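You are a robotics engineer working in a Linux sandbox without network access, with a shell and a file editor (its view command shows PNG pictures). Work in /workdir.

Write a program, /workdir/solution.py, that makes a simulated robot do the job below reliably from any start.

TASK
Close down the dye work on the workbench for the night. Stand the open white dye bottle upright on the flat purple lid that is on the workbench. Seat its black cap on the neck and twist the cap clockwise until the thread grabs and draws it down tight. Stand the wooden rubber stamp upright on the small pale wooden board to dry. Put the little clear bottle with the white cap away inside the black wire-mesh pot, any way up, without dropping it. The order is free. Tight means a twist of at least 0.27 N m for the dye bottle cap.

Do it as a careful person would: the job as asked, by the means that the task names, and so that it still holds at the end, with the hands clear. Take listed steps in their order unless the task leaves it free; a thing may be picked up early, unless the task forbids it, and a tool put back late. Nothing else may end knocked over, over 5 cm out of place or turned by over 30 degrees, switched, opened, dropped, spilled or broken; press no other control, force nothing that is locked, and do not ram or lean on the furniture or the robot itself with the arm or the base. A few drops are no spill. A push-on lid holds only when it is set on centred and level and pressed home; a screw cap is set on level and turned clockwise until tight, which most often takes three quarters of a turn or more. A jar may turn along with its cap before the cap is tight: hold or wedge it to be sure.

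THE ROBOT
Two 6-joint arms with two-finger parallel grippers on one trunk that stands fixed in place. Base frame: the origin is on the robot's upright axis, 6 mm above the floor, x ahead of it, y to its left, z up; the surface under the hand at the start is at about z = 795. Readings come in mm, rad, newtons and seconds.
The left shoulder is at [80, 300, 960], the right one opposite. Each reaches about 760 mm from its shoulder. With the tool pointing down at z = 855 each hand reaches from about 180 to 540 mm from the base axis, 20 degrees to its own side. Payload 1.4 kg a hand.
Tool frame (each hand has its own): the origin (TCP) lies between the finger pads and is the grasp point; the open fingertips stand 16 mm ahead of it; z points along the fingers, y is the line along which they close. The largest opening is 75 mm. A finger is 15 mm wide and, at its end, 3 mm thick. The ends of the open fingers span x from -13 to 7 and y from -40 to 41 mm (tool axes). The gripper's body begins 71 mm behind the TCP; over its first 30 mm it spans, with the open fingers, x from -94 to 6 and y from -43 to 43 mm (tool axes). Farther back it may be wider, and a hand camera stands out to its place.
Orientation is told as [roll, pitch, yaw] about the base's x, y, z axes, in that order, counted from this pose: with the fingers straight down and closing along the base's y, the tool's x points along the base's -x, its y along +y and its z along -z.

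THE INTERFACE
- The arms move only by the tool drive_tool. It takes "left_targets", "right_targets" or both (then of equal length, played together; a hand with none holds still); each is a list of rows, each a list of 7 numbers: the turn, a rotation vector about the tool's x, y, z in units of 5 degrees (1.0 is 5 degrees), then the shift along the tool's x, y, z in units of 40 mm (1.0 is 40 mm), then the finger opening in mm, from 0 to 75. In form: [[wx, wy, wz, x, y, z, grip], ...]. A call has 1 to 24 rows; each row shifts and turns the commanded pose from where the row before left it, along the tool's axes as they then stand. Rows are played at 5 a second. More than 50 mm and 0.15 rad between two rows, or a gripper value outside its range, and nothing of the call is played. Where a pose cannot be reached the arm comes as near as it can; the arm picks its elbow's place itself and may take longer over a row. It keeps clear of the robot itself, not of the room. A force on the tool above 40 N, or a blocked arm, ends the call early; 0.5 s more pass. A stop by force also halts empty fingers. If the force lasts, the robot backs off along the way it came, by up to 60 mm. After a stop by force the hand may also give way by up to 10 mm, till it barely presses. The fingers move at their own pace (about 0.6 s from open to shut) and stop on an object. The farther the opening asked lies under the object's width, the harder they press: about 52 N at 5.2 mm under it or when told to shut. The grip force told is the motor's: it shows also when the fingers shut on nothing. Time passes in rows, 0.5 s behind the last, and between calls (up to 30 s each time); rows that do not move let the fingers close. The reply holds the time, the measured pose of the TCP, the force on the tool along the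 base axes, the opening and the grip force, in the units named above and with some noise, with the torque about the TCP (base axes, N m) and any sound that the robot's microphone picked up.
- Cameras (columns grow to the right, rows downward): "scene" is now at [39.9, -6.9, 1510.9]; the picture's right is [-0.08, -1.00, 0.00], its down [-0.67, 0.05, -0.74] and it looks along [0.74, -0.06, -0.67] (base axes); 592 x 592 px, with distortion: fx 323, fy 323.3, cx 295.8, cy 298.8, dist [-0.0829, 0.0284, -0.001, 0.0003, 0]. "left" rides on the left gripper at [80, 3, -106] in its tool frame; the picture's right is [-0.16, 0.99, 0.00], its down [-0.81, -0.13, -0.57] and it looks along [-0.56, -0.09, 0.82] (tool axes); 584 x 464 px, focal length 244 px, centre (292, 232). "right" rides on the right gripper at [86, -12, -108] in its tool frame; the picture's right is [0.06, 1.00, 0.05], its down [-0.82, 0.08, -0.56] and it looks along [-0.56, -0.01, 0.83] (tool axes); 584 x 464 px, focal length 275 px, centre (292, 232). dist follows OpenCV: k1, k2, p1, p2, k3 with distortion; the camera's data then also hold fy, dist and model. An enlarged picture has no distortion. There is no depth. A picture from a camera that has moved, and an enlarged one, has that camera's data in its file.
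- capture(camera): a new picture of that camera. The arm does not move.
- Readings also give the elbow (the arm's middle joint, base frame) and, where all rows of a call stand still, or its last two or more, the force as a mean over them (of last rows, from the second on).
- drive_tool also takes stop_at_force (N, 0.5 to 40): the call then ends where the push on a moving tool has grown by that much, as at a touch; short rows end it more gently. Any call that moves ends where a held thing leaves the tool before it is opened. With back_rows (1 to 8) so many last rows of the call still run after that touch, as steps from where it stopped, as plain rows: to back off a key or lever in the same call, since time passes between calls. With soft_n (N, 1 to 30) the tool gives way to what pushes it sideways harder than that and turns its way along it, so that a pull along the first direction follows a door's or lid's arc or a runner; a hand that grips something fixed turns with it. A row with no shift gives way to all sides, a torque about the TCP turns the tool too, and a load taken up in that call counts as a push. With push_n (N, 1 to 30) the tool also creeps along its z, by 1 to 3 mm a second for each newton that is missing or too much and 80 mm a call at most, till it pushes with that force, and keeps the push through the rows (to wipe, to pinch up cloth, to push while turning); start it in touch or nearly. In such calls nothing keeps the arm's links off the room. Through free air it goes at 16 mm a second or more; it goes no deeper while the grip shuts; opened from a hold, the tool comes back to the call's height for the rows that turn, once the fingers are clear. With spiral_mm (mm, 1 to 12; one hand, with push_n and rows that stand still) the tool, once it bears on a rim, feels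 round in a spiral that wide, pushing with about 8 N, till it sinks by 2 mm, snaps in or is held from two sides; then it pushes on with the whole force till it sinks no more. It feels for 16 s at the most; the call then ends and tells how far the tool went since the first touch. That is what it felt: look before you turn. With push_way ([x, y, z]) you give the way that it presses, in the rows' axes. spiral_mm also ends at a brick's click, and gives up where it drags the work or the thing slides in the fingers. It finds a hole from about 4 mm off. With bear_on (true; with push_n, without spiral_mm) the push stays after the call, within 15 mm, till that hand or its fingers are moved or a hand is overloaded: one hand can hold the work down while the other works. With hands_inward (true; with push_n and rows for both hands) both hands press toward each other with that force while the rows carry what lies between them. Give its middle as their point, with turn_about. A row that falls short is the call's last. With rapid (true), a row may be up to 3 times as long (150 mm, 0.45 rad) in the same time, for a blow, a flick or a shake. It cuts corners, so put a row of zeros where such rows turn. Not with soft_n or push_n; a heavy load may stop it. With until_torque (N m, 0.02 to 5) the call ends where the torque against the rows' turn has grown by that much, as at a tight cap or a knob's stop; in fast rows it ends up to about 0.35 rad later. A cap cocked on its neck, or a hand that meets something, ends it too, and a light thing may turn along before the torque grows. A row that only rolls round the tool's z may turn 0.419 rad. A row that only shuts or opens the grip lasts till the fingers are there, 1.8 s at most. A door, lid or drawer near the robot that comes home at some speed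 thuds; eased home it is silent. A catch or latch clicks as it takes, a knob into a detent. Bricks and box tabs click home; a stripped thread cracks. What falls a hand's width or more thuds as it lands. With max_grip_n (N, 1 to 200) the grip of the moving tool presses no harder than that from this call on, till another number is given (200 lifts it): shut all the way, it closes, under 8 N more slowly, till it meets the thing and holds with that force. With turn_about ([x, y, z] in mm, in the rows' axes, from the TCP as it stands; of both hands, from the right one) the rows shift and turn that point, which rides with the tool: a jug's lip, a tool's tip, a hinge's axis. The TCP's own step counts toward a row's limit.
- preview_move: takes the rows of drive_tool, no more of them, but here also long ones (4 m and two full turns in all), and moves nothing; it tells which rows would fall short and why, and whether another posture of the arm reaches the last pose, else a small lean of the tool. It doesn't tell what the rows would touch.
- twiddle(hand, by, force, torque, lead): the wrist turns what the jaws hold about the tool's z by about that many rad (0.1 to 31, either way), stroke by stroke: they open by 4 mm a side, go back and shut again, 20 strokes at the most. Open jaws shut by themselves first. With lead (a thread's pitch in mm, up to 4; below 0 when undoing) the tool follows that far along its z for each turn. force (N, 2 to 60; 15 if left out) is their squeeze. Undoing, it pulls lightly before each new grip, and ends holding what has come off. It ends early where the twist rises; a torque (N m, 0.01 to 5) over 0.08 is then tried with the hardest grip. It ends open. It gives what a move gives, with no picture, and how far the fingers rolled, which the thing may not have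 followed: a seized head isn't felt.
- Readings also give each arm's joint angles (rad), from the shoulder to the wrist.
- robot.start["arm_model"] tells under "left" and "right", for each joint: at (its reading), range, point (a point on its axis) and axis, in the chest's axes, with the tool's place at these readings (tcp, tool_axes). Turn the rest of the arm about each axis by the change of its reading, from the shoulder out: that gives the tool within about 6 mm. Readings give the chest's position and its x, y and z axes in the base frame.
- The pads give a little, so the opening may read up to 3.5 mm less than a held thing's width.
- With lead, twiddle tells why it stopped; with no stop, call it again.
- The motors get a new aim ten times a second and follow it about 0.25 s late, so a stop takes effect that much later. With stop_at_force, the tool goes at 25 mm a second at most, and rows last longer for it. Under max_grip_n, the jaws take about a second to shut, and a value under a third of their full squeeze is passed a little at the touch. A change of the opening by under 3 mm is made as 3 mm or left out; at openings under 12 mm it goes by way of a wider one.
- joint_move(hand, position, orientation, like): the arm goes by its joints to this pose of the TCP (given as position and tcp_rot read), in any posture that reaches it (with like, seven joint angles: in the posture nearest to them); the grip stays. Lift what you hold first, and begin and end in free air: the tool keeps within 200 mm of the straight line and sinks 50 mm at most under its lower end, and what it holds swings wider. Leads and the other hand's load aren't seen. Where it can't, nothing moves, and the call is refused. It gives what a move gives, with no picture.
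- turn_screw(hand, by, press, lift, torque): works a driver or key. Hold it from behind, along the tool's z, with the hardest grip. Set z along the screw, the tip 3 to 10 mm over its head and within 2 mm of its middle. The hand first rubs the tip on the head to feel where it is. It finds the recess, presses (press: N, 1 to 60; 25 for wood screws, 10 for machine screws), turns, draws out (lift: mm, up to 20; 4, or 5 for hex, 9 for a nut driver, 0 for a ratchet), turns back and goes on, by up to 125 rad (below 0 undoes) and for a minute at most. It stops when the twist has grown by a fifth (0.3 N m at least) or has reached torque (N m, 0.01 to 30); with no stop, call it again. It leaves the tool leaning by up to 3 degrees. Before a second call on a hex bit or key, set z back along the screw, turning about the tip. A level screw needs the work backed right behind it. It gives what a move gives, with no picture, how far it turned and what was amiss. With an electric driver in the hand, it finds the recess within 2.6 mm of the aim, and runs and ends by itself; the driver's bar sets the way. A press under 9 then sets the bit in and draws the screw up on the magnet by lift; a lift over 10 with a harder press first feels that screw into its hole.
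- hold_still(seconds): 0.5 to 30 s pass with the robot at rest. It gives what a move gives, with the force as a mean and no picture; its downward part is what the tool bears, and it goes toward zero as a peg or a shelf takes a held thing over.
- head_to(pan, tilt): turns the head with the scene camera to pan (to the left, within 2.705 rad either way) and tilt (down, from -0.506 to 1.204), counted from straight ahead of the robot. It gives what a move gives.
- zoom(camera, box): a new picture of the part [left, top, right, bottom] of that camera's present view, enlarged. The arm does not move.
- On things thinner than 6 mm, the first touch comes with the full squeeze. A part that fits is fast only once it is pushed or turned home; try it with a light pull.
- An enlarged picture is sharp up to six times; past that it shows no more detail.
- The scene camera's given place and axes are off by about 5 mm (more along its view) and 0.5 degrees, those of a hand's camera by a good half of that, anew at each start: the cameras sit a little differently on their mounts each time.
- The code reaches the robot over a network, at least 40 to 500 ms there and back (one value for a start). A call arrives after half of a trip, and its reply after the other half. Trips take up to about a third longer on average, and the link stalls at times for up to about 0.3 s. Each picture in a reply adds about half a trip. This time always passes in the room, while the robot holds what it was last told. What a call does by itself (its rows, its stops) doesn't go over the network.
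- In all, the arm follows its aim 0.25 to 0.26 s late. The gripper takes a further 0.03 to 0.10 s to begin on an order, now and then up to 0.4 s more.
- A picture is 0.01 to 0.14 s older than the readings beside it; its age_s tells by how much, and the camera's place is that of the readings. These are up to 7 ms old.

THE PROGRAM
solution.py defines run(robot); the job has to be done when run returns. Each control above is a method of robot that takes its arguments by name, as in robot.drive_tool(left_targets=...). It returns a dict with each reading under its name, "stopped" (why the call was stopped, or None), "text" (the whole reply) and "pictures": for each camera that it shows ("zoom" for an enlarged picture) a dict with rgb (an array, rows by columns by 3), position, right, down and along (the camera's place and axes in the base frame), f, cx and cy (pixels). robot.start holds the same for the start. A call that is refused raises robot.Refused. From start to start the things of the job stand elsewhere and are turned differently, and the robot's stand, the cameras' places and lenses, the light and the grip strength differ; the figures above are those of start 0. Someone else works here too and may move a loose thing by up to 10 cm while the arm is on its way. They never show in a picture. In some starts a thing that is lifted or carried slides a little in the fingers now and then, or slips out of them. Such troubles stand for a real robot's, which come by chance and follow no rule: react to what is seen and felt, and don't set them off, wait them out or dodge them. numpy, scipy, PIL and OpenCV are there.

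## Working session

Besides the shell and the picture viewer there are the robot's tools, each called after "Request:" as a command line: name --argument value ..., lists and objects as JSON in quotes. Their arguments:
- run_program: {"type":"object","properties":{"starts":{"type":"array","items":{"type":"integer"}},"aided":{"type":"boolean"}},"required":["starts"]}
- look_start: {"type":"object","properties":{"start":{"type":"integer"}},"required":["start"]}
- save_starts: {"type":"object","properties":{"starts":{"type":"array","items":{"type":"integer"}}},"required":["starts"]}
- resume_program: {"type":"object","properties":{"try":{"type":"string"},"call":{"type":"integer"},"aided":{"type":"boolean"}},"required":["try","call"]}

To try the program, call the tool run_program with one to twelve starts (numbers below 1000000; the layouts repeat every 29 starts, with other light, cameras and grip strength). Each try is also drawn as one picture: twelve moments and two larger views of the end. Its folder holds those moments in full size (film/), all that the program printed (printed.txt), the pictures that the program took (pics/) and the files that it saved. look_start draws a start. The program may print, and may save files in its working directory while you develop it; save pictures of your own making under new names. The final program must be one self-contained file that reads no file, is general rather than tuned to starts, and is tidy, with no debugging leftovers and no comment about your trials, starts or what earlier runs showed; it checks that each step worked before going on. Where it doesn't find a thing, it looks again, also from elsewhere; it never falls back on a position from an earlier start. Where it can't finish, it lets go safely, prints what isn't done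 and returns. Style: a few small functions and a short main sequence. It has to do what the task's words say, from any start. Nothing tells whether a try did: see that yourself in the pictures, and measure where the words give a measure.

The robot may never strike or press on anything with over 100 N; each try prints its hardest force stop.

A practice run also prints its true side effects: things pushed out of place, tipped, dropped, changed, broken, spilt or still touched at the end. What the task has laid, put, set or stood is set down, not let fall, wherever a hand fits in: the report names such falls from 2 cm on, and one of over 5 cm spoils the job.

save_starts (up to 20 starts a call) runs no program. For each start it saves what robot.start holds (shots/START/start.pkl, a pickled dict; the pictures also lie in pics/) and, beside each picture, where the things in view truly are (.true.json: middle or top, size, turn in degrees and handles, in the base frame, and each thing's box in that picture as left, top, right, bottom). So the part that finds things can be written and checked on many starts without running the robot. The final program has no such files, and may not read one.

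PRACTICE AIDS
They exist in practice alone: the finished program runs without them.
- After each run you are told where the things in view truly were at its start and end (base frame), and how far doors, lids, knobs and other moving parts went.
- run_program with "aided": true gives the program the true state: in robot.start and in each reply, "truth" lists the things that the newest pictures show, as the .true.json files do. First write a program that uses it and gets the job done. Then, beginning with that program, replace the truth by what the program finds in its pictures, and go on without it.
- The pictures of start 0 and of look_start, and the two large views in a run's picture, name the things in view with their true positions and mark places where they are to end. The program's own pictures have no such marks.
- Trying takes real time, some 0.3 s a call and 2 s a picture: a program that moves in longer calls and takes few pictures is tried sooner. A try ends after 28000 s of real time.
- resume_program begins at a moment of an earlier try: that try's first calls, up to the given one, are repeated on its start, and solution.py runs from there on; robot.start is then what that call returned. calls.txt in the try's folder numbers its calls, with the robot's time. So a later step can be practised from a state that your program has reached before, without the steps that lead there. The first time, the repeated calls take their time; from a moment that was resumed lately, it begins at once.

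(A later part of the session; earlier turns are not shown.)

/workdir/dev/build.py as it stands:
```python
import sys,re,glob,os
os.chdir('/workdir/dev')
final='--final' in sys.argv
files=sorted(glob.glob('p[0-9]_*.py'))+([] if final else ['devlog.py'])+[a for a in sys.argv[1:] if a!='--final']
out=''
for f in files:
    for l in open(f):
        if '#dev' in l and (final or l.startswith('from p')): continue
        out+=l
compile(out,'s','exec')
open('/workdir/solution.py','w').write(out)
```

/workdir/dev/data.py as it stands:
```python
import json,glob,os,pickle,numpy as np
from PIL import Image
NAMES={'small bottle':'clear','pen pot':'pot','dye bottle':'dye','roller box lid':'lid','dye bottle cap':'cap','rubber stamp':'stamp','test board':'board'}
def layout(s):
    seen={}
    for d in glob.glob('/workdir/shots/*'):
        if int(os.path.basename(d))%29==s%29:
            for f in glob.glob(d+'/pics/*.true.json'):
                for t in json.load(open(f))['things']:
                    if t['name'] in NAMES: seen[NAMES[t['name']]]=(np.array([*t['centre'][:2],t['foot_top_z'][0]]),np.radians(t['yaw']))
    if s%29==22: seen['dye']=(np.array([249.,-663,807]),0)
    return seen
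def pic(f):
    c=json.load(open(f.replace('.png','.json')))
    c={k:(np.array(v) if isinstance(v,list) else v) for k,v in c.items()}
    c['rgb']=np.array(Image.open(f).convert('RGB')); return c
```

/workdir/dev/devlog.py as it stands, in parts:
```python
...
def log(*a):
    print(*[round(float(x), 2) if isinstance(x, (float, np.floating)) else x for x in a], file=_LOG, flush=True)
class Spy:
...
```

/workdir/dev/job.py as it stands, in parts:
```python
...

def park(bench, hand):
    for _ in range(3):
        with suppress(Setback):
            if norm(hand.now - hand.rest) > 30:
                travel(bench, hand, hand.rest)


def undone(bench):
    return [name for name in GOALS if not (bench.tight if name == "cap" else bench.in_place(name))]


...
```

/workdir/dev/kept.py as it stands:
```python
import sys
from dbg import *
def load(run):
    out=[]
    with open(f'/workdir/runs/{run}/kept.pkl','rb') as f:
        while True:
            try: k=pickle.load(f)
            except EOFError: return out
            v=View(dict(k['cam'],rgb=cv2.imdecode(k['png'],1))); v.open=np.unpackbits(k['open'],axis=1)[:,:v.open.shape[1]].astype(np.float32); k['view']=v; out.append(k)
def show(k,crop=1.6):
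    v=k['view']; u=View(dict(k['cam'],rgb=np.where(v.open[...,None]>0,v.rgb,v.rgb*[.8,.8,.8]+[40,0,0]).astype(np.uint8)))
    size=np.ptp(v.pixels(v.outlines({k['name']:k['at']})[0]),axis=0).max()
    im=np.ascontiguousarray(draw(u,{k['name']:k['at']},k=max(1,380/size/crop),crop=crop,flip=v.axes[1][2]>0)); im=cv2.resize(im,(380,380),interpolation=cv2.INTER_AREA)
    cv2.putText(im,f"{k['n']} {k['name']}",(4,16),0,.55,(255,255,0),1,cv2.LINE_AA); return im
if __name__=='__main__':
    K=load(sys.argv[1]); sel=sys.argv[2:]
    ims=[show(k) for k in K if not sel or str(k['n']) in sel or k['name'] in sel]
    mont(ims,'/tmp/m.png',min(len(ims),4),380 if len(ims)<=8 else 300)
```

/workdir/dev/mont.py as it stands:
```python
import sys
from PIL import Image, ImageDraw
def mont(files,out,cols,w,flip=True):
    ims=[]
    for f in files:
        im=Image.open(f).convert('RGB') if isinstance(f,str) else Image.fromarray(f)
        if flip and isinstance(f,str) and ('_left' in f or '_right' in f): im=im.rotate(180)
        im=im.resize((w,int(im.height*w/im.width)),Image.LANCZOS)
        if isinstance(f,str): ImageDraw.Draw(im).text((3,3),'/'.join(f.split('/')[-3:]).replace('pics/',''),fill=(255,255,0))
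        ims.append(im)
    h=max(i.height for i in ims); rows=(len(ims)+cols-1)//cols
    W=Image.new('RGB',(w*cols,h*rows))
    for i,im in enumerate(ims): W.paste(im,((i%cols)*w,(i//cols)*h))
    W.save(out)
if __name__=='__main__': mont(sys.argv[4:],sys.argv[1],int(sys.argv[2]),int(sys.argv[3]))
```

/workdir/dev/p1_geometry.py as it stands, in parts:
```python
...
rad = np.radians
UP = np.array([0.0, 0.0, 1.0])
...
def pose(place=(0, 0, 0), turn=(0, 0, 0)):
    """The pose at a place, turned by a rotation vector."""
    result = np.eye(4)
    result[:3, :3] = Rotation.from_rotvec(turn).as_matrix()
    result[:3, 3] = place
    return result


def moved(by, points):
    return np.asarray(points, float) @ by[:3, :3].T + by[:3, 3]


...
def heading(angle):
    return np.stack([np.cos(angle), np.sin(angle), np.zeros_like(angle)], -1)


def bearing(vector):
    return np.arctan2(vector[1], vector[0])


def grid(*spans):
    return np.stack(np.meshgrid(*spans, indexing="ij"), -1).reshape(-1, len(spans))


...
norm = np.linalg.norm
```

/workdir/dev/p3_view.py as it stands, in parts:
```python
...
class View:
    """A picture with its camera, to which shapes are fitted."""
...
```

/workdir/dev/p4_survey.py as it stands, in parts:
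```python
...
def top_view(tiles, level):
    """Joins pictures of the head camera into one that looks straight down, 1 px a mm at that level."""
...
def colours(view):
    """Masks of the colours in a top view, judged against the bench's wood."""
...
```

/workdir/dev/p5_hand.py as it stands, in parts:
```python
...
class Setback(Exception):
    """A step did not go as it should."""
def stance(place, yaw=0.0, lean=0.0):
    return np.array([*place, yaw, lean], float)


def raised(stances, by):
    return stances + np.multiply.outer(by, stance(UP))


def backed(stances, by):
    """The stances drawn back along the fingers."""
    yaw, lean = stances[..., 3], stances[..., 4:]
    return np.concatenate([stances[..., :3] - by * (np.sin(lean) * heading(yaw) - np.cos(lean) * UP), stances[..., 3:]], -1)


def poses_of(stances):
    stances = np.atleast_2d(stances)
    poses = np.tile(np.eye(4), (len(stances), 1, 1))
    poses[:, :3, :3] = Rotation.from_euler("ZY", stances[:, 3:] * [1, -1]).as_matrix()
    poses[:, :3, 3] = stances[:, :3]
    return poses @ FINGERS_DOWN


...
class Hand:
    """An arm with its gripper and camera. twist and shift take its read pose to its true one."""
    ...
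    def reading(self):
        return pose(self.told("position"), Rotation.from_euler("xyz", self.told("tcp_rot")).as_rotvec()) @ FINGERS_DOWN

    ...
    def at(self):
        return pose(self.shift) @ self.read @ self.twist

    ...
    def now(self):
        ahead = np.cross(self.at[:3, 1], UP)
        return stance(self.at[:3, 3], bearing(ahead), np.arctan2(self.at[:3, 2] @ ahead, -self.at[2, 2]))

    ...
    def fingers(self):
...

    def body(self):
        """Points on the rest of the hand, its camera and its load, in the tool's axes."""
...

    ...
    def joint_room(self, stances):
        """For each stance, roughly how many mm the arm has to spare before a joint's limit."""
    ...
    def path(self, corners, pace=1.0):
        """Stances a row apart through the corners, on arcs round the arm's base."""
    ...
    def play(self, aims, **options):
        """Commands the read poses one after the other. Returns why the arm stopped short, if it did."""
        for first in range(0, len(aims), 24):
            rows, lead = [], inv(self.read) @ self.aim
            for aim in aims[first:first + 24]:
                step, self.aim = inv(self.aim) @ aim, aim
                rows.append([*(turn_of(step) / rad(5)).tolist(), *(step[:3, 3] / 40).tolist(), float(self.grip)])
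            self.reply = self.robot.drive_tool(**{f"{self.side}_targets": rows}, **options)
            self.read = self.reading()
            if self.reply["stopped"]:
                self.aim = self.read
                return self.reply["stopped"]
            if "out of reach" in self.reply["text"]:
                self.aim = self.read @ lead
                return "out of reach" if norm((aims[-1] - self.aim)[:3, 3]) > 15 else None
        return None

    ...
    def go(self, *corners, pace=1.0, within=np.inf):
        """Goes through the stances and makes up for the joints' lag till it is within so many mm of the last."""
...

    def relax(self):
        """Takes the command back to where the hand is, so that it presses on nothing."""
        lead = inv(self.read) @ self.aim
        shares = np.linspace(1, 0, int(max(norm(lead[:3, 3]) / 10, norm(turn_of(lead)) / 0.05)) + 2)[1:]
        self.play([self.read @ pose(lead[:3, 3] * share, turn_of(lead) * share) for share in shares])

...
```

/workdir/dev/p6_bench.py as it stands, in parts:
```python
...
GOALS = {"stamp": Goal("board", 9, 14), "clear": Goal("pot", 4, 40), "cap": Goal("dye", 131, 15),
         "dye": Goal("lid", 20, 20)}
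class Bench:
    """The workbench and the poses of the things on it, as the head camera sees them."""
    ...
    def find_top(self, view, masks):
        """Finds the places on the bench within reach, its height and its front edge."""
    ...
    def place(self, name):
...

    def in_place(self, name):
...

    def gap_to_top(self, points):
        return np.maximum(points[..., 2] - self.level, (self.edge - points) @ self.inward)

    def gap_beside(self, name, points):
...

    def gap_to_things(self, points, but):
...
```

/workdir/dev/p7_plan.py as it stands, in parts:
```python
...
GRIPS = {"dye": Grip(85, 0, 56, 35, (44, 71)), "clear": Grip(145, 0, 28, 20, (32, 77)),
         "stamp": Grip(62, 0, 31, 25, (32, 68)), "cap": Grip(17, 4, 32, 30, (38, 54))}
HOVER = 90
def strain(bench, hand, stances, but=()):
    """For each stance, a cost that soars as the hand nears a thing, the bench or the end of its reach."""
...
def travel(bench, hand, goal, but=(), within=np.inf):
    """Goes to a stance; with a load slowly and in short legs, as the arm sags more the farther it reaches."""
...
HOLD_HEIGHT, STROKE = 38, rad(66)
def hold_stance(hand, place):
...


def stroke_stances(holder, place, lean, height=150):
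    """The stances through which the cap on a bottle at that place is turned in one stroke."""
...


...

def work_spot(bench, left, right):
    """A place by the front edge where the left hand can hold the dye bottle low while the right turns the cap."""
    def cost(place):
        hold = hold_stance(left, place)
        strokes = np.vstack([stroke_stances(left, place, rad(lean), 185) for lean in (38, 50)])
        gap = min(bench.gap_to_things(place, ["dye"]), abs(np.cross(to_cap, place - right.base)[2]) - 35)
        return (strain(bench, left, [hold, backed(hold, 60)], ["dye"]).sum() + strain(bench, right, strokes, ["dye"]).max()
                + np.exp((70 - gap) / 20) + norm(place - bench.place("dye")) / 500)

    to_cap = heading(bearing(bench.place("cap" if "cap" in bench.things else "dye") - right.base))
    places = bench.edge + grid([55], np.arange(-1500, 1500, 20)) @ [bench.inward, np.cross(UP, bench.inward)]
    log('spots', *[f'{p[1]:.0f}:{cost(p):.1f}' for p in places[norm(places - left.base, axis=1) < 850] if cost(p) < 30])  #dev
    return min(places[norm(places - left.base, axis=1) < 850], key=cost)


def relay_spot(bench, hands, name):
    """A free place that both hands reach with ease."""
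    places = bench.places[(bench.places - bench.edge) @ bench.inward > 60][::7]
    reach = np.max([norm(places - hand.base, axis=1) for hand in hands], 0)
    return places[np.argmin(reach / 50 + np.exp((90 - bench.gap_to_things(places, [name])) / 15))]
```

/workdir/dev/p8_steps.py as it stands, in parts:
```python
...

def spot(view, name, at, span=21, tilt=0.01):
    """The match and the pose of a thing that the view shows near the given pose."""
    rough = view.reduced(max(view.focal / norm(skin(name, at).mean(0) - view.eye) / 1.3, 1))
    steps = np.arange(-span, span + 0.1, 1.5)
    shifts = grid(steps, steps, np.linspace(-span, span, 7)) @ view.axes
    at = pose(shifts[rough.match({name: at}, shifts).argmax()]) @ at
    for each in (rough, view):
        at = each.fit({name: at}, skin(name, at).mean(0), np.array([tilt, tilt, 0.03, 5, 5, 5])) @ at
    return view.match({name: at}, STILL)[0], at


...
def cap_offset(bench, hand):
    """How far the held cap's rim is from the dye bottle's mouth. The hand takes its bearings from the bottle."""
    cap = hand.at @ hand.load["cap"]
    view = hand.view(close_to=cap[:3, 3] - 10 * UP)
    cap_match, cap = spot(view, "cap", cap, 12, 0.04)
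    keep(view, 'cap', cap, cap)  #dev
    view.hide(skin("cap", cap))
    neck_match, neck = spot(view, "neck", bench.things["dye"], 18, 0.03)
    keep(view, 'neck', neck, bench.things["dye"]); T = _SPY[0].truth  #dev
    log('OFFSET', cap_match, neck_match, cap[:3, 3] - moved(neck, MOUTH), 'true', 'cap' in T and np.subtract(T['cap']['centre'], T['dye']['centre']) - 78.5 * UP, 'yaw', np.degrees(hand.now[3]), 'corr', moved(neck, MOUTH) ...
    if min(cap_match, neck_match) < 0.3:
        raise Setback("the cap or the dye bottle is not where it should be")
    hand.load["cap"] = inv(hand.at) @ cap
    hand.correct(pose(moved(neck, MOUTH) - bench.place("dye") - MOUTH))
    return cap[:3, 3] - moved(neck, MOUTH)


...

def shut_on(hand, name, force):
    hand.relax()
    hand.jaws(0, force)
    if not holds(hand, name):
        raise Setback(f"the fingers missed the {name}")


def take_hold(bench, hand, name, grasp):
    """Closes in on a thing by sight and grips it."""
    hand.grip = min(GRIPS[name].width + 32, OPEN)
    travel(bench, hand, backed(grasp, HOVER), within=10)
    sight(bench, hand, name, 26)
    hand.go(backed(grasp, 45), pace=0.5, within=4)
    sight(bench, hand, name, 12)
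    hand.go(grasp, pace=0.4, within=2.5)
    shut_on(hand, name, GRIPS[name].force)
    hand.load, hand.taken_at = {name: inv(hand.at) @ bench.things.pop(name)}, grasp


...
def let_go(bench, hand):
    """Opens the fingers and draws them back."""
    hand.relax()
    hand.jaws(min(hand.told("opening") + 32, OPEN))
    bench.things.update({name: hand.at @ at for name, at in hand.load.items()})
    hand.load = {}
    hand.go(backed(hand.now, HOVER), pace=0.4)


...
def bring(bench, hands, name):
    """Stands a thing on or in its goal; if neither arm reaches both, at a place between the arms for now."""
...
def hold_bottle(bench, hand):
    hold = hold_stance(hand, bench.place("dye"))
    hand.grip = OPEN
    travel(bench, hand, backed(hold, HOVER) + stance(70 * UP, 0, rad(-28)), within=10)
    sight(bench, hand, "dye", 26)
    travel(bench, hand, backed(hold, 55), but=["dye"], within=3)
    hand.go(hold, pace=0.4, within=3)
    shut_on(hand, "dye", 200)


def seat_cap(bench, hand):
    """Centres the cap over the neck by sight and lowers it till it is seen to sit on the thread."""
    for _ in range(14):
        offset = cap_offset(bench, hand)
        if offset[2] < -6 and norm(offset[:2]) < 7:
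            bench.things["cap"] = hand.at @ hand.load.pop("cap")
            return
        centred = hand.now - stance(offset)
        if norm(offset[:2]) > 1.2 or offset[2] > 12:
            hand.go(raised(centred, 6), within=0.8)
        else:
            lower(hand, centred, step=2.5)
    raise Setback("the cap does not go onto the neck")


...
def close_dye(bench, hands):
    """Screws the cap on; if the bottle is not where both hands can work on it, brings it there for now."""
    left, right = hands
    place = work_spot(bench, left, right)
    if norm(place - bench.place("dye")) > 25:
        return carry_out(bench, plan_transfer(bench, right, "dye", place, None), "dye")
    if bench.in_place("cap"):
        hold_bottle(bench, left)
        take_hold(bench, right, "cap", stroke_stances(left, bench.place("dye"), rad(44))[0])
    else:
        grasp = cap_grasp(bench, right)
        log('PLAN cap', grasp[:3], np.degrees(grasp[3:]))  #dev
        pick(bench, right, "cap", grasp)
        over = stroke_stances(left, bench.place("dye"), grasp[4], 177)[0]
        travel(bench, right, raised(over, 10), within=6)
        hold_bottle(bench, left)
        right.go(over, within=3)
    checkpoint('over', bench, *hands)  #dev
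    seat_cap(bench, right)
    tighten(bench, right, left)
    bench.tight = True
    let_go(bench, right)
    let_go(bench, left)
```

```bash
cd /workdir; awk '/#78 /,/#90 /' runs/021_start8/log.txt | sed 's/  */ /g; s/\[ /[/g; s/,//g' | cut -c1-200; echo; awk '/#372 /,/SETBACK/' runs/021_start8/log.txt | sed 's/  */ /g; s/\[ /[/g; s/,//g' | cut -c1-300 | tail -12; echo;  awk '/#78 /,/#83 /' runs/021_start7/log.txt | sed 's/  */ /g; s/\[ /[/g; s/,//g' | cut -c1-200
```

```text
 #78 zoom scene clear[580 246 872] y38.0 t0
 #79 zoom scene
 #80 zoom scene
 find lid 0.8
 find board 0.5
refind board 0.64
 find pot 0.67
 find stamp 0.63
 find dye 0.72
 find clear 0.53
 find cap 0.87
survey lid[638. 16.6 0. ] board[709.5 148.8 0. ] pot[730.1 -252.3 0. ] stamp[712.5 151. 9. ] dye[748.8 -126.1 0. ] clear[580.4 240.2 0. ] cap[632.3 -119.2 0. ]
CHECKPOINT clear2 80
PLAN clear pot 155.73 right [580.4 240.2 947.2] [46.1 74. ] [730.1 -252.3 951.2] [4.1 74. ]
travel right 3.21 [520. 178. 972.]
 #81 t172.6 r n15 [511.8 181.4 969.3] [-9.7 -76.5 55.3] F [-4.4 -5.2 -0.7] T [0.05 -0.03 0.01] g 60.1 0.0 
 miss [2.9 -0.8 -2.8] [0.2 1.3 0.2] lead [1.9 -1.3 -3.2]
 #82 zoom right
sight clear 0.6 [2.1 -1.2 5.6] shift [3.5 -1.5 -0.1]
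 #83 t175.3 r n5 [546.8 207.8 962.9] [-8.7 -74.8 53.9] F [-7.4 -5.8 -0.1] T [0.11 -0.04 -0.07] g 60.1 0.1 
 miss [0.1 2.7 -3.2] [-0.2 -0.3 0.1] lead [1.8 1.4 -6.5]
 #84 t176.8 r n3 [547.6 209.5 958.3] [-8. -74.6 53.2] F [-4.4 -3.6 1. ] T [-0.01 0.04 0.02] g 60.1 0.1 
 miss [-0.7 1. 1.4] [-0.2 -0.6 -0.1] lead [1. 2.5 -5.1]
 #85 zoom right
sight clear 0.5 [-0.1 1.5 0.6] shift [3.6 -3. -0.7]
 #86 t179.5 r n6 [576.7 242.7 952.2] [-8.5 -75.7 53.9] F [-5.2 -4.9 1.9] T [0.09 -0.07 -0.02] g 60.1 0.1 ['right hand out of reach approached as far as the arm can: row 5 (row 5: the arm is stretched;
 miss [0.1 0.5 -4.3] [0.1 0.5 -0.1] lead [1.1 2.6 -4.9]
 #87 t181.0 r n3 [575.7 243. 945.6] [-8.1 -74.9 53.6] F [-1.8 -2.2 2. ] T [0.05 0.0 0.01] g 60.1 0.0 
 miss [1.1 0.2 2.3] [0.2 -0.2 -0. ] lead [2.2 2.7 -2.6]
 #88 t182.5 r n3 [575.7 243. 945.8] [-8.6 -74.9 54.1] F [-1. -1.5 0.8] T [0.03 0.02 -0.01] g 60.1 0.1 
 miss [1.1 0.2 2.1] [0.1 -0.2 0.1] lead [3.3 2.9 -0.4]
 #89 t183.7 r n1 [572.3 239.2 924.1] [-7.4 -72.5 53. ] F [7.4 8.8 -1.2] T [-0.05 0.08 0.02] g 60.1 0.1 
 #90 t187.0 r n4 [573.2 238.7 932.2] [-8.2 -73.3 53.6] F [-8.2 -8.2 -0.7] T [0.07 -0.07 -0.01] g 42.5 16.2 {'max_grip_n': 20} 

 #372 t715.4 r n4 [573.3 241.4 950.6] [-5.6 -74.7 51.5] F [1.4 0.8 0.3] T [-0.01 -0.03 -0.02] g 28.5 16.4 {'max_grip_n': 20} 
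 #373 t717.1 r n4 [573. 239.2 956.3] [-6.2 -74.1 52. ] F [3.5 3.9 -3.3] T [0.0 0.07 -0.03] g 28.5 16.7 
 miss [2.5 1.8 7.3] [0.1 -0.6 -0.1] lead [5. 1.5 5.4]
 #374 t718.4 r n5 [572.9 239.3 959.5] [-6.2 -74.2 52. ] F [0.4 -1.4 -0.8] T [0.04 0.04 -0.02] g 28.5 17.3 ['right hand out of reach approached as far as the arm can: row 2 (row 2: the arm is stretched; short by 8.0 mm and 0.0 rad)']
SETBACK the right arm was stopped: out of reach

 #78 zoom right
sight clear 0.65 [-0.1 1.6 4.7] shift [-2.1 17.7 -7.7]
 #79 t140.3 r n5 [517.8 224.6 958.7] [3. -74.7 46.3] F [-5.1 -6.4 0.8] T [0.03 -0.07 0.05] g 60.1 0.1 
 miss [0.1 0.4 0.2] [-0.2 0.4 0.2] lead [-0.7 3.3 -6.7]
 #80 zoom right
sight clear 0.62 [1.3 2.4 1. ] shift [-3.4 15.3 -8.8]
 #81 t142.7 r n6 [548. 260.9 948.3] [4.6 -74.4 44.7] F [-9.2 -11.9 0.2] T [0.07 -0.09 0.02] g 60.1 0.2 
 miss [-1. -0.4 -0.8] [-0.2 0. -0.2] lead [-1.7 2.7 -7.5]
 #82 t143.6 r n1 [547. 257.8 933. ] [4.1 -73. 45.1] F [9.2 10.8 -0.6] T [-0.03 0.03 0.0] g 60.1 0.1 
 #83 t146.0 r n4 [547.1 257.8 934.1] [4.1 -73. 45.1] F [6.5 7.4 -0.7] T [-0.03 0.02 -0.04] g 38.6 16.4 {'max_grip_n': 20} 
```

```bash
cd /workdir; awk '/CHECKPOINT cap1/,0' runs/021_start10/log.txt | grep -v "^  find\|^refind\|zoom scene\|capture" | sed 's/  */ /g; s/\[ /[/g; s/,//g; s/T \[[^]]*\]//' | cut -c1-220 | (head -10; echo ...; tail -32)
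```

```text
CHECKPOINT cap1 150
spots -178:16.4 -158:7.6 -138:4.1 -118:3.4 -98:3.0 -78:3.0 -58:7.8
PLAN dye None 10.56 right [648.5 -404.6 880. ] [-64.1 47. ] [563.2 -98.2 880. ] [21.9 47. ]
travel right 7.09 [620. -345. 941.]
 #151 t248.7 r n23 [602.9 -322.6 958.1] [-0.5 -50.7 -63.4] F [-7.9 -2.5 -1.9]  g 74.9 0.0 
 miss [3. -4.9 1.8] [0.6 -1.3 0.7] lead [1.8 -0.5 -2.8]
sight dye 0.46 [19.1 -16.5 -11.3] shift [-5.4 -1.4 -7.3]
SETBACK the dye is no longer where it was
 #156 t250.5 r n1 [602. -322.7 954.3] [-0.8 -50.6 -63.2] F [-4.1 -1.3 -1.6]  g 74.9 0.1 
 #157 t251.9 r n4 [602.1 -322.6 954.5] [-0.8 -50.6 -63.2] F [0.8 0.3 0.5]  g 74.9 0.1 {'max_grip_n': 200} 
...
```

```bash
cd /workdir; awk '/#157 /,0' runs/021_start10/log.txt | grep -v "^  find\|^refind\|zoom scene\|capture" | sed 's/  */ /g; s/\[ /[/g; s/,//g; s/T \[[^]]*\]//' | cut -c1-260 ; cd dev; python3 - <<'E'
from kept import *
a=[show(k,2.2) for k in load('021_start10') if k['name']=='dye']+[show(k) for k in load('021_start3') if k['name']=='cap'][-4:]
mont(a,'/tmp/m.png',3,380)
E
```

```text
 #157 t251.9 r n4 [602.1 -322.6 954.5] [-0.8 -50.6 -63.2] F [0.8 0.3 0.5]  g 74.9 0.1 {'max_grip_n': 200} 
 #158 t254.0 r n9 [600.2 -272.4 1017.1] [10.9 -51.3 -71.9] F [-1.6 -1.6 -2. ]  g 74.9 0.0 ['right hand out of reach approached as far as the arm can: row 7 (row 7: joint 4 at its end (1 is at the shoulder); short by 7.0 mm and 0.0 rad)']
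travel right 5.78 [458. -323. 945.] [368. -89. 931.] [222. -103. 989.] [234. -93. 965.]
 #159 t255.4 r n24 [600.2 -272.3 1017.1] [10.9 -51.3 -71.9] F [-1.4 -2.6 -1.8]  g 74.9 0.1 ['right hand out of reach approached as far as the arm can: row 1 (row 1: joint 4 at its end (1 is at the shoulder); short by 2.0 mm and 0.122 rad)']
travel right 5.78 [458. -322. 945.] [368. -89. 931.] [222. -103. 989.] [234. -93. 965.]
 #160 t256.8 r n24 [600.2 -272.9 1017.4] [10.7 -51.6 -71.8] F [-1.1 -2. -1.1]  g 74.9 0.1 ['right hand out of reach approached as far as the arm can: row 1 (row 1: joint 4 at its end (1 is at the shoulder); short by 2.0 mm and 0.122 rad)']
travel right 5.74 [458. -322. 945.] [368. -89. 931.] [222. -103. 990.] [234. -93. 965.]
 #161 t258.2 r n24 [599.4 -273.6 1011.7] [9. -51.5 -70.4] F [-1.1 -2.7 -2.1]  g 74.9 0.1 ['right hand out of reach approached as far as the arm can: row 1 (row 1: joint 4 at its end (1 is at the shoulder); short by 1.0 mm and 0.105 rad)']
survey lid[670.8 -117. 0. ] board[724.8 15.9 0. ] stamp[726.2 22.6 9. ] cap[586.9 -228.1 0. ]
CHECKPOINT clear3 164
travel left 2.0 [333. 133. 1035.]
 #165 t270.8 l n10 [323.1 141.6 1025.9] [3.2 -33.2 -33.1] F [-1.5 0.7 -4. ]  g 60.4 0.1 
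 miss [4.6 -4.4 7. ] [0.2 -0.9 -0. ] lead [1.4 -0.9 3.7]
cal left 0.7 [2.6 -0.2 -1.6] [5.9 -5.6 6.8]
travel left 2.0 [234. 93. 965.]
 #170 t275.7 l n10 [228.7 100.1 963.3] [5.9 -71.7 -53.5] F [1.4 -2.2 3.1]  g 60.4 0.0 
 miss [-0.9 -1.4 -5.2] [-0.1 -0. 0.5] lead [-1.6 -0.8 -1.3]
travel right 4.11 [433. -344. 877.] [408. -231. 986.] [404. -197. 1017.] [370. -220. 1035.]
 #171 t277.0 r n19 [599.4 -273.8 1012.8] [9.2 -51.7 -70.6] F [-0.5 -1.1 -2.1]  g 74.9 0.1 ['right hand out of reach approached as far as the arm can: row 1 (row 1: joint 4 at its end (1 is at the shoulder); short by 1.0 mm and 0.087 rad)']
SETBACK the right arm was stopped: out of reach
 #175 t278.4 r n1 [584.5 -275.4 995.4] [0.4 -50.9 -63.2] F [6.8 2.1 -0.2]  g 74.9 0.0 
 #176 t279.8 r n4 [584.1 -276.1 995.6] [0.3 -50.9 -63.2] F [5.2 0.6 -0.3]  g 74.9 0.1 {'max_grip_n': 200} 
 #177 t280.9 r n9 [594.5 -270.2 1010.9] [6.8 -51.9 -68. ] F [5.8 -0.8 -1.1]  g 74.9 0.0 ['right hand out of reach approached as far as the arm can: row 2 (row 2: joint 4 at its end (1 is at the shoulder); short by 6.0 mm and 0.0 rad)']
travel right 5.43 [453. -325. 958.] [216. -191. 999.] [234. -93. 965.]
 #178 t282.2 r n24 [589.8 -271.5 1004.7] [3.6 -51.9 -65.5] F [-2.9 -2.8 -3.8]  g 74.9 0.1 ['right hand out of reach approached as far as the arm can: row 1 (row 1: joint 4 at its end (1 is at the shoulder); short by 2.0 mm and 0.07 rad)']
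travel right 6.84 [234. -93. 965.]
 #179 t287.6 r n23 [173.4 -77. 1038.1] [32.6 -69.4 19.5] F [0.8 1.4 1.3]  g 74.9 0.1 
 miss [46.6 1.7 -54.6] [4.8 -4.6 -9.9] lead [33.4 8.9 -37. ]
travel right 0.6 [234. -93. 965.]
```

View /tmp/m.png

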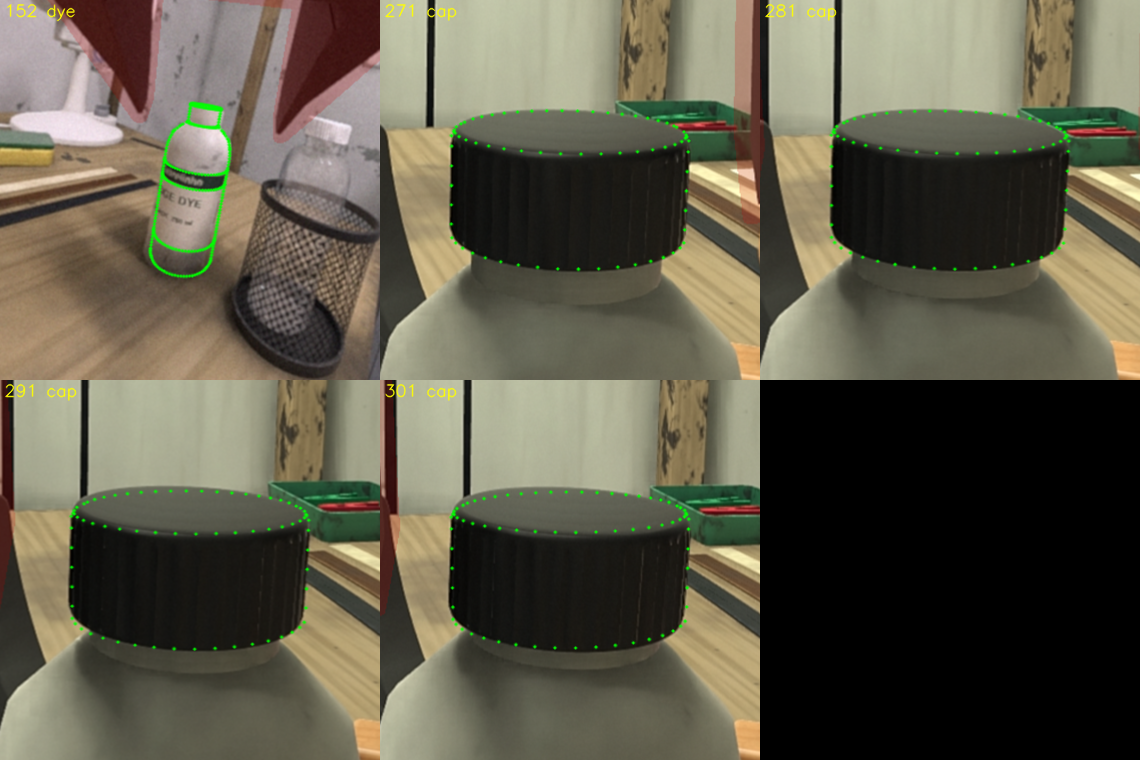

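```bash
cd /workdir/dev; cat > exp6.py <<'E'
def run(robot):
    robot = Spy(robot)
    def d(*rows):
        r = robot.drive_tool(right_targets=[list(map(float, x)) + [75] for x in rows]); log(r['text'].split('\n')[0][:10])
    h = Hand(robot, 'right')
    h.go(raised(h.now, 90), stance([560, -300, 1250], 0, rad(90)), within=3)
    d(*[[0,0,0,0,0,1.2]]*5)
    d([0,0,0,0,0,-1.2]); d([0,0,0,0,0,-1.2]); d([0,0,0,0,0,-1.2])
    log('j4')
    d(*[[0,0,0,0,0,-1.2]]*1 + [[0,1.7,0,0,0,0]]*10)
    d([0,-1.7,0,0,0,0]); d([0,-1.7,0,0,0,0]); d([0,-1.7,0,0,0,0])
E
python3 build.py exp6.py
```

```text
(no output)
```

Request:
run_program --starts '[10]' --aided true

```text
start 10: the program ran to its end; ended at 14 s after 10 calls; force stops 0; side effects: none; picture: runs/022_start10/film.png
truly, at the start (base frame, mm): small bottle middle [729.0, 222.0, 868.0], turned -78.0 degrees; pen pot middle [541.0, -408.0, 843.0], turned 61.0 degrees; dye bottle middle [642.0, -400.0, 865.0], turned -173.0 degrees; roller box lid middle [662.0, -113.0, 804.0], turned -100.0 degrees; rubber stamp middle [582.0, 177.0, 833.0], turned -79.0 degrees; test board middle [715.0, 20.0, 798.0], turned 172.0 degrees; dye bottle cap middle [580.0, -224.0, 801.0], turned 0.0 degrees; bottle cap middle [729.0, 222.0, 939.0], turned -78.0 degrees
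truly, at the end (base frame, mm): small bottle middle [729.0, 222.0, 868.0], turned -78.0 degrees; pen pot middle [541.0, -408.0, 843.0], turned 61.0 degrees; dye bottle middle [642.0, -400.0, 865.0], turned -173.0 degrees; roller box lid middle [662.0, -113.0, 804.0], turned -100.0 degrees; rubber stamp middle [582.0, 177.0, 833.0], turned -79.0 degrees; test board middle [715.0, 20.0, 798.0], turned 172.0 degrees; bottle cap middle [729.0, 222.0, 939.0], turned -78.0 degrees; dye bottle cap middle [580.0, -224.0, 801.0], turned 0.0 degrees
```

```bash
cd /workdir; dev/lg 022_start10 "#|miss|j4" 300 | sed 's/F \[.*T \[[^]]*\]//'
```

```text
 #1 t4.6 r n20 [558.3 -301.5 1254.8] [-133.7 -89.6 133.7]  g 74.9 0.1 
 miss [1.7 1.5 -4.8] [-0. 0.3 0.3] lead [1.7 1.5 -4.8]
 #2 t5.8 r n3 [559.5 -299.7 1249.1] [-163.7 -89.9 163.9]  g 74.9 0.1 
 miss [0.5 -0.3 0.9] [0.2 0.1 0. ] lead [2.2 1.2 -3.9]
 #3 t7.3 r n5 [720.1 -299.5 1242.6] [141.2 -89.7 -140.8]  g 74.9 0.0 ['right hand out of reach approached as far as the arm can: row 4 (row 4: the arm is stretched; short by 34.0 mm and 0.0 rad)']
 #4 t8.2 r n1 [673.7 -299.6 1244.1] [-4.4 -89.5 4.7]  g 74.9 0.2 
 #5 t9.0 r n1 [623.8 -299.1 1248.5] [-15.7 -89.9 15.9]  g 74.9 0.0 
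 #6 t9.9 r n1 [572.9 -297.4 1243.4] [-7. -89.7 7.3]  g 74.9 0.0 
j4
 #7 t11.5 r n11 [528.7 -299.4 1248.7] [0.7 -60.7 -0.8]  g 74.9 0.0 ["right hand out of reach approached as far as the arm can: row 5 (row 5: the arm can't take that pose from this posture; short by 0.0 mm and 0.07 rad)"]
 #8 t12.4 r n1 [528.5 -296. 1242. ] [0.5 -67.2 -0.3]  g 74.9 0.1 
 #9 t13.3 r n1 [529. -296.8 1242.1] [1.2 -76. -0.8]  g 74.9 0.0 
 #10 t14.1 r n1 [530.5 -297.1 1242.7] [2.2 -84.5 -2. ]  g 74.9 0.1 
```

```bash
cd /workdir/dev; cat t15.py; echo ------; head -30 t13.py; ls ../runs | tr '\n' ' '
```

```text
from dbg import *
from p5_hand import *
class Rb: start=pickle.load(open('/workdir/shots/1/start.pkl','rb'))
h=Hand(Rb,'right'); m=Rb.start['arm_model']['right']; print(np.round(m['range'],2).tolist())
ch=np.array(Rb.start['chest position']); rg=np.array(m['range'])
def fk(q):
    M=np.eye(4)
    for j in range(7): M=M@about(np.array(m['point'][j])+ch,np.array(m['axis'][j])*(q[j]-m['at'][j]))
    return M@h.read0
h.read0=h.read
from scipy.optimize import least_squares
for p,e in (([575.7,-84.7,947.9],[6.5,-45.9,72.1]),([564.4,-64.5,967.6],[3.7,-45.6,74.9]),([530.9,-39.8,974.5],[9,-46.9,72.5]),([692.4,-123.1,813.2],[6.4,-46.6,22.4])):
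    T=pose(p,Rotation.from_euler('xyz',rad(e)).as_rotvec())@FINGERS_DOWN; h.read=T
    f=lambda x:(lambda E:np.r_[E[:3,3],200*turn_of(E)])(inv(T)@fk(np.insert(x,2,0)))
    o=least_squares(f,np.delete(m['at'],2)); h.twist=pose(turn=rad([1.6,-2.5,-4.5])); print(o.x,norm(o.fun),h.joint_room(h.now))
------
from kept import *
import builtins; builtins.log=print
from p8_steps import *
import re
def rows(run):
    K=[k for k in load(run) if k['view'].focal>500]
    L=[l for l in open(f'../runs/{run}/log.txt') if l.startswith('OFFSET')]
    return [(a,b,np.array(re.search(r'true \[(.*?)\]',l).group(1).split(),float)) for a,b,l in zip(K[::2],K[1::2],L)]
D=sum([rows(r) for r in sys.argv[1:]],[])
for prof in (None,[(0, 0), (0, 23.5), (1.4, 26.7), (4.6, 27.9), (25, 28.1), (78, 28.1), (90.6, 28.1),(91,27.8), (102, 27.6),(109, 26.5), (116, 24.2), (122, 18.6), (126.5, 13.1), (142, 13.1), (142, 0)]):
  if prof: KINDS['dye']=Kind([Solid(prof,lines=(25,78,90.6,126.5,142))],142,28)
  for a,b,t in D:
    v=a['view']; op=v.open.copy(); m1,cap=spot(v,'cap',pose(a['at'][:3,3]+[2,-3,2]),12,.04); v.hide(skin('cap',cap)); m2,dye=spot(v,'dye',b['expected'],18,.03); v.open=op
    e=cap[:3,3]-moved(dye,142*UP)-t; f=unit((cap[:3,3]-v.eye)*[1,1,0])
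    print(round(m1,2),round(m2,2),'true',t,'err fwd,side,z',np.array([e@f,e@np.cross(UP,f),e[2]]))
002_start13 005_start0 006_start0 006_start10 006_start14 006_start2 006_start3 006_start7 007_start14 007_start15 007_start19 007_start2 007_start22 007_start25 007_start29 007_start3 007_start7 007_start8 008_start3 009_start0 010_start0 011_start0 012_start0 013_start0 014_start0 015_start0 016_start0 017_start1 018_start1 019_start1 020_start1 020_start13 020_start15 020_start2 021_start10 021_start27 021_start3 021_start4 021_start7 021_start8 022_start10 
```

```bash
cd /workdir/dev; cat > ed.py <<'E'
def sub(f,a,b):
    s=open(f).read(); assert a in s,(f,a); open(f,'w').write(s.replace(a,b))
def between(f,a,b,new):
    s=open(f).read(); i=s.index(a); j=s.index(b,i+1) if b else len(s); open(f,'w').write(s[:i]+new+s[j:])
E
python3 - <<'E'
from ed import *
between('p7_plan.py','def work_spot',None,'''def work_spot(bench, left, right):
    """A place by the front edge where the left hand can hold the dye bottle low while the right turns the cap."""
    def cost(place):
        hold = hold_stance(left, place)
        strokes = np.vstack([stroke_stances(left, place, rad(lean), 185) for lean in (38, 50)])
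        gaps = [bench.gap_to_things(place, own)]
        if not bench.in_place("cap"):
            gaps.append(abs(np.cross(heading(bearing(bench.place("cap") - right.base)), place - right.base)[2]) - 35)
        return (strain(bench, left, [hold, backed(hold, 60)], own).sum() + strain(bench, right, strokes, own).max()
                + np.exp((70 - min(gaps)) / 20) + norm(place - present) / 500)

    present, own = bench.place("dye"), ["dye", "cap"] if bench.in_place("cap") else ["dye"]
    places = bench.edge + grid([55], np.arange(-1500, 1500, 20)) @ [bench.inward, np.cross(UP, bench.inward)]
    best = min(places[norm(places - left.base, axis=1) < 850], key=cost)
    log('spots', cost(best), best, cost(present), bench.depth(present))  #dev
    return present if bench.depth(present) < 80 and cost(present) < 3 * cost(best) + 20 else best


def relay_spot(bench, hands, name):
    """A free place that both hands reach with ease."""
    places = bench.places[::7]
    reach = np.max([norm(places - hand.base, axis=1) for hand in hands], 0)
    gaps = [bench.gap_to_things(places, [name]) - 50, bench.depth(places) - 50,
            *((bench.gap_beside(tall, places) - 80) / 2 for tall in bench.things.keys() & {"dye", "pot", "clear"} - {name})]
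    return places[np.argmin(reach / 25 + np.exp(np.array(gaps) / -8).sum(0))]
''')
sub('p6_bench.py','''    def gap_to_top(self, points):
        return np.maximum(points[..., 2] - self.level, (self.edge - points) @ self.inward)
''','''    def depth(self, points):
        return (points - self.edge) @ self.inward

    def gap_to_top(self, points):
        return np.maximum(points[..., 2] - self.level, -self.depth(points))
''')
sub('p8_steps.py','''def shut_on(hand, name, force):
    hand.relax()
''','''def shut_on(hand, name, force):
''')
sub('p8_steps.py','''    hand.go(backed(hand.now, HOVER), pace=0.4)
''','''    way = [backed(hand.now, by) for by in range(0, HOVER + 1, 10)]
    room = hand.joint_room(way)
    hand.go(way[np.flatnonzero(room >= min(room[0], 8))[-1]], pace=0.4)
''')
sub('p8_steps.py','def spot(view, name, at, span=21, tilt=0.01)','def spot(view, name, at, span=24, tilt=0.03)')
sub('p8_steps.py','name, 26)','name, 36)'); sub('p8_steps.py','"dye", 26)','"dye", 30)')
sub('p8_steps.py','if norm(place - bench.place("dye")) > 25:','if norm(place - bench.place("dye")) > 10:')
sub('p8_steps.py','''bench.things["dye"], 18, 0.03)''','''bench.things["dye"], 18)''')
sub('p8_steps.py','''bench.things["cap"] = hand.at @ hand.load.pop("cap")''','''bench.things["cap"] = pose(moved(hand.at, hand.load.pop("cap")[:3, 3]))''')
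sub('p5_hand.py','''            self.reply = self.robot.drive_tool(**{f"{self.side}_targets": rows}, **options)
''','''            try:
                self.reply = self.robot.drive_tool(**{f"{self.side}_targets": rows}, **options)
            except self.robot.Refused as refusal:
                self.aim = self.read @ lead
                raise Setback(refusal) from refusal
''')
sub('p5_hand.py','''    def relax(self):''','''    def go_home(self):
        """Goes to the resting stance by the joints, in the posture that the arm had at first."""
        aim = poses_of(self.rest)[0]
        with suppress(self.robot.Refused):
            self.reply = self.robot.joint_move(hand=self.side, position=self.rest[:3].tolist(),
                                               orientation=[0.0, -float(self.rest[4]), float(self.rest[3])],
                                               like=list(self.robot.start[f"{self.side}_joint angles"]))
            self.read, self.aim = self.reading(), aim

    def relax(self):''')
between('job.py','def park','def undone','''def park(bench, hand):
    if norm(hand.now - hand.rest) > 60:
        with suppress(Setback):
            travel(bench, hand, hand.rest)
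        hand.go_home()


''')
E
python3 -c "
import pickle; s=pickle.load(open('/workdir/shots/1/start.pkl','rb')); print({k:type(v).__name__ for k,v in s.items()})"
cat > sim.py <<'E'
# kinematic dry run of the planner over layouts
import sys,builtins,time
from dbg import *
src=''.join(l for f in sorted(glob.glob('p[0-9]_*.py')) for l in open(f) if '#dev' not in l)
exec(src)
np.set_printoptions(precision=0,suppress=True,linewidth=200)
class Rb:
    def __init__(s,n): s.start=pickle.load(open(f'/workdir/shots/{n}/start.pkl','rb'))
    def head_to(s,**k): pass
REC={}
def rec(k,v): REC[k]=min(REC.get(k,999),v)
def go(self,*corners,pace=1,within=0):
    way=self.path([self.now,*corners],0.5); P=poses_of(way); f=np.vstack(self.fingers())
    pts=np.vstack([f,self.body()])@P[:,:3,:3].transpose(0,2,1)+P[:,None,:3,3]
    rec('gap',B.gap_to_things(pts,BUT).min()); rec('room',self.joint_room(way).min())
    if self.load:
        n,a=next(iter(self.load.items())); foot=(P@a)[:,:3,3]; rec('depth',B.depth(foot).min()); rec('-h',B.level-foot[:,2].max()); REC['len']=REC.get('len',0)+norm(way[-1,:3]-self.now[:3])
    self.read=self.aim=P[-1]
Hand.go=go; Hand.relax=lambda s:None
Hand.told=lambda s,w:np.array(s.grip)
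def jaws(s,o,f=0): s.grip=o
Hand.jaws=jaws
def shut_on(hand,name,force): hand.grip=GRIPS[name].width
sight=lambda *a:None; aim_at=lambda *a:np.zeros(3); lower=lambda hand,goal,step=4:hand.go(goal)
def seat_cap(bench,hand): hand.go(raised(hand.now,-27)); bench.things['cap']=hand.at@hand.load.pop('cap')
def tighten(bench,hand,holder): hand.go(hand.now-stance([0,0,0],STROKE))
def setup(n):
    global B
    r=Rb(n); B=Bench(r); c=dict(r.start['pictures']['scene'])
    c['rgb']=cv2.undistort(np.asarray(c['rgb'],np.uint8),np.array([[c['f'],0,c['cx']],[0,c['f'],c['cy']],[0,0,1.]]),np.array(c['dist']))
    T=layout(n); B.level=float(T['dye'][0][2]); v=top_view([View(c)],B.level)
    global search; search=lambda *a:(0,None); B.find_top(v,colours(v))
    B.things={k:pose([*p[:2],B.level],y*UP) for k,(p,y) in T.items()}
    H=[Hand(r,s) for s in ('left','right')]
    for h in H: h.read=h.aim=poses_of(h.rest)[0]
    return H
def dry(n,order,shake=None):
    global BUT
    H=setup(n); out=[]
    if shake: shake(B)
    for name in order:
        for _ in range(3):
            if B.in_place(name): break
            REC.clear(); BUT={name,GOALS[name].onto}|({'cap'} if name=='dye' else set())
            close_dye(B,H) if name=='cap' else bring(B,H,name)
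            if name=='dye': B.things.pop('cap',0)
            for h in H:
                if norm(h.now-h.rest)>60: travel(B,h,h.rest)
            out.append(f"{name[:2]} g{REC['gap']:.0f} r{REC['room']:.0f} d{REC['depth']:.0f} h{-REC['-h']:.0f}")
    return out
if __name__=='__main__':
    order=sys.argv[1].split(',')
    have={int(os.path.basename(d))%29:int(os.path.basename(d)) for d in glob.glob('/workdir/shots/*')}
    for n in (map(int,sys.argv[2:]) if sys.argv[2:] else range(29)):
        try: print(n,' | '.join(dry(have[n],order)),flush=True)
        except (Setback,KeyError) as e: print(n,'ERR',e)
E
export OMP_NUM_THREADS=1; (time python3 sim.py stamp,clear,cap,dye > /tmp/o1.txt) 2>&1 | grep -v "^$\|user\|sys" & python3 sim.py stamp,cap,dye,clear > /tmp/o2.txt; wait; cat /tmp/o1.txt; echo; cut -d'|' -f2- /tmp/o2.txt | nl -v0 -w1
```

```text
{'stopped': 'NoneType', 'text': 'str', 'time': 'float', 'left_position': 'list', 'left_tcp_rot': 'list', 'left_contact_force': 'list', 'left_torque': 'list', 'left_opening': 'float', 'left_finger_force': 'float', 'left_joint angles': 'list', 'left_elbow': 'list', 'right_position': 'list', 'right_tcp_rot': 'list', 'right_contact_force': 'list', 'right_torque': 'list', 'right_opening': 'float', 'right_finger_force': 'float', 'right_joint angles': 'list', 'right_elbow': 'list', 'chest position': 'list', 'chest axes': 'list', 'head pan, tilt': 'list', 'pictures': 'dict', 'arm_model': 'dict'}
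Traceback (most recent call last):
  File "/workdir/dev/sim.py", line 55, in <module>
    try: print(n,' | '.join(dry(have[n],order)),flush=True)
                            ~~~^^^^^^^^^^^^^^^
  File "/workdir/dev/sim.py", line 39, in dry
    H=setup(n); out=[]
  File "/workdir/dev/sim.py", line 34, in setup
    H=[Hand(r,s) for s in ('left','right')]
       ~~~~^^^^^
  File "<string>", line 347, in __init__
  File "<string>", line 359, in reading
  File "/workdir/dev/sim.py", line 20, in <lambda>
    Hand.told=lambda s,w:np.array(s.grip)
                                  ^^^^^^
AttributeError: 'Hand' object has no attribute 'grip'
real	0m0.963s
Traceback (most recent call last):
  File "/workdir/dev/sim.py", line 55, in <module>
    try: print(n,' | '.join(dry(have[n],order)),flush=True)
                            ~~~^^^^^^^^^^^^^^^
  File "/workdir/dev/sim.py", line 39, in dry
    H=setup(n); out=[]
  File "/workdir/dev/sim.py", line 34, in setup
    H=[Hand(r,s) for s in ('left','right')]
       ~~~~^^^^^
  File "<string>", line 347, in __init__
  File "<string>", line 359, in reading
  File "/workdir/dev/sim.py", line 20, in <lambda>
    Hand.told=lambda s,w:np.array(s.grip)
                                  ^^^^^^
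AttributeError: 'Hand' object has no attribute 'grip'
```

```bash
cd /workdir/dev; sed -i "s/^Hand.told=.*/Hand.told=lambda s,w:np.array(s.grip if w=='opening' else s.reply[s.side+'_'+w])/" sim.py
cat > simrep.py <<'E'
import sys,re
for l in open(sys.argv[1]):
    n,rest=l.split(' ',1); bad=[]
    if 'ERR' in l: print(l.strip()); continue
    for p in rest.strip().split(' | '):
        g,r,d,h=map(int,re.findall(r' [grdh](-?\d+)',p))
        if (g<24 and p[:2]!='st') or g<12 or r<14 or d<25 or h>(140 if p[:2]=='cl' else 180 if p[:2]=='ca' and h>150 else 75): bad.append(p)
    if bad: print(n,' | '.join(bad))
E
export OMP_NUM_THREADS=1; (time python3 sim.py stamp,clear,cap,dye > /tmp/o1.txt) 2>&1 | grep -v "^$\|user\|sys" | tail -5 & python3 sim.py stamp,cap,dye,clear 2>/dev/null > /tmp/o2.txt; wait; python3 simrep.py /tmp/o1.txt; echo; python3 simrep.py /tmp/o2.txt
```

```text
    ~~~~~~~~~^^^^^
  File "<string>", line 945, in close_dye
  File "<string>", line 708, in work_spot
ValueError: min() iterable argument is empty
real	1m6.874s
0 st g55 r20 d103 h84 | cl g40 r51 d-185 h169 | ca g18 r66 d14 h75 | ca g12 r-26 d-66 h200 | dy g77 r66 d-99 h225
1 cl g51 r25 d29 h209 | ca g22 r9 d55 h250 | dy g139 r43 d-28 h117
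2 st g74 r28 d91 h84 | cl g66 r44 d15 h75 | cl g67 r66 d-46 h169 | ca g26 r13 d55 h210 | dy g48 r23 d-129 h177
3 st g46 r25 d-227 h44 | cl g-6 r-205 d-405 h35 | cl g77 r-160 d55 h35 | cl g77 r-160 d55 h35 | ca g25 r-107 d-317 h170 | dy g11 r48 d-318 h190
4 st g60 r23 d75 h84 | cl g39 r27 d-4 h75 | cl g39 r51 d-2 h169 | ca g34 r23 d55 h115 | ca g16 r10 d27 h210 | dy g76 r55 d-112 h181
5 st g48 r30 d-226 h84 | cl g-4 r-169 d-419 h35 | cl g62 r-157 d60 h35 | cl g62 r-157 d60 h35 | ca g-3 r-88 d-229 h170 | dy g33 r66 d-357 h230
6 st g89 r66 d64 h84 | cl g59 r19 d-58 h209 | ca g12 r-24 d-91 h220 | dy g102 r66 d-151 h90
7 st g37 r22 d-22 h84 | cl g56 r25 d-106 h115 | cl g57 r25 d36 h169 | ca g67 r36 d-17 h210 | dy g62 r26 d-199 h224
8 st g62 r20 d122 h84 | cl g65 r24 d196 h169 | ca g21 r-171 d55 h235 | ca g44 r-351 d44 h170 | dy g67 r66 d-14 h117

0 st g55 r20 d103 h84 | ca g18 r66 d14 h75 | ca g12 r-26 d-66 h200 | dy g77 r66 d-99 h225 | cl g39 r50 d-258 h169
1 ca g26 r9 d55 h250 | dy g139 r43 d-28 h117 | cl g78 r28 d60 h169
2 st g74 r28 d91 h84 | ca g26 r13 d55 h210 | dy g48 r23 d-130 h174 | cl g66 r44 d15 h75 | cl g67 r56 d26 h169
3 st g46 r25 d-227 h44 | ca g25 r-107 d-317 h170 | dy g11 r48 d-318 h190 | cl g-21 r-209 d-455 h35 | cl g17 r-171 d55 h35 | cl g22 r-160 d55 h35
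4 st g60 r23 d75 h84 | ca g16 r10 d27 h210 | dy g76 r55 d-198 h269 | cl g39 r27 d-4 h75 | cl g39 r51 d-2 h169
5 st g48 r30 d-226 h84 | ca g-3 r-94 d-257 h170 | dy g33 r66 d-357 h230 | cl g-4 r-169 d-419 h35 | cl g37 r-169 d60 h35 | cl g37 r-169 d60 h35
6 st g89 r66 d64 h84 | ca g12 r-24 d-98 h271 | dy g102 r66 d-151 h90 | cl g34 r18 d-58 h209
7 st g37 r22 d-22 h84 | ca g67 r36 d-17 h210 | dy g62 r26 d-199 h224 | cl g33 r25 d-106 h115 | cl g71 r25 d43 h169
8 st g62 r20 d122 h84 | ca g2 r-248 d55 h176 | ca g2 r-351 d44 h170 | dy g2 r66 d-14 h117 | cl g68 r24 d196 h169
```

```bash
cd /workdir/dev; python3 - <<'E'
from dbg import *
import re
def allthings(s):
    seen={}
    for d in glob.glob('/workdir/shots/*'):
        if int(os.path.basename(d))%29==s%29:
            for f in glob.glob(d+'/pics/*.true.json'):
                for t in json.load(open(f))['things']: seen[t['name']]=t
    return seen
D={}
for f in sorted(glob.glob('../runs/021*/log.txt')):
    s=int(f.split('start')[1].split('/')[0]); l=[l for l in open(f) if l.startswith('level')][0]
    e,i=[np.array(x.split(),float) for x in re.findall(r'\[(.*?)\]',l)]; i/=100
    for n,t in allthings(s).items(): D.setdefault(n,[]).append(((t['centre']-e)@i,(t.get('yaw') or 0)-np.degrees(bearing(i))))
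for n,v in sorted(D.items(),key=lambda x:np.std(np.array(x[1])[:,0])):
    if len(v)>4 and np.std(np.array(v)[:,0])<12: print(n,np.array(v).T.round().tolist())
E
```

```text
(no output)
```

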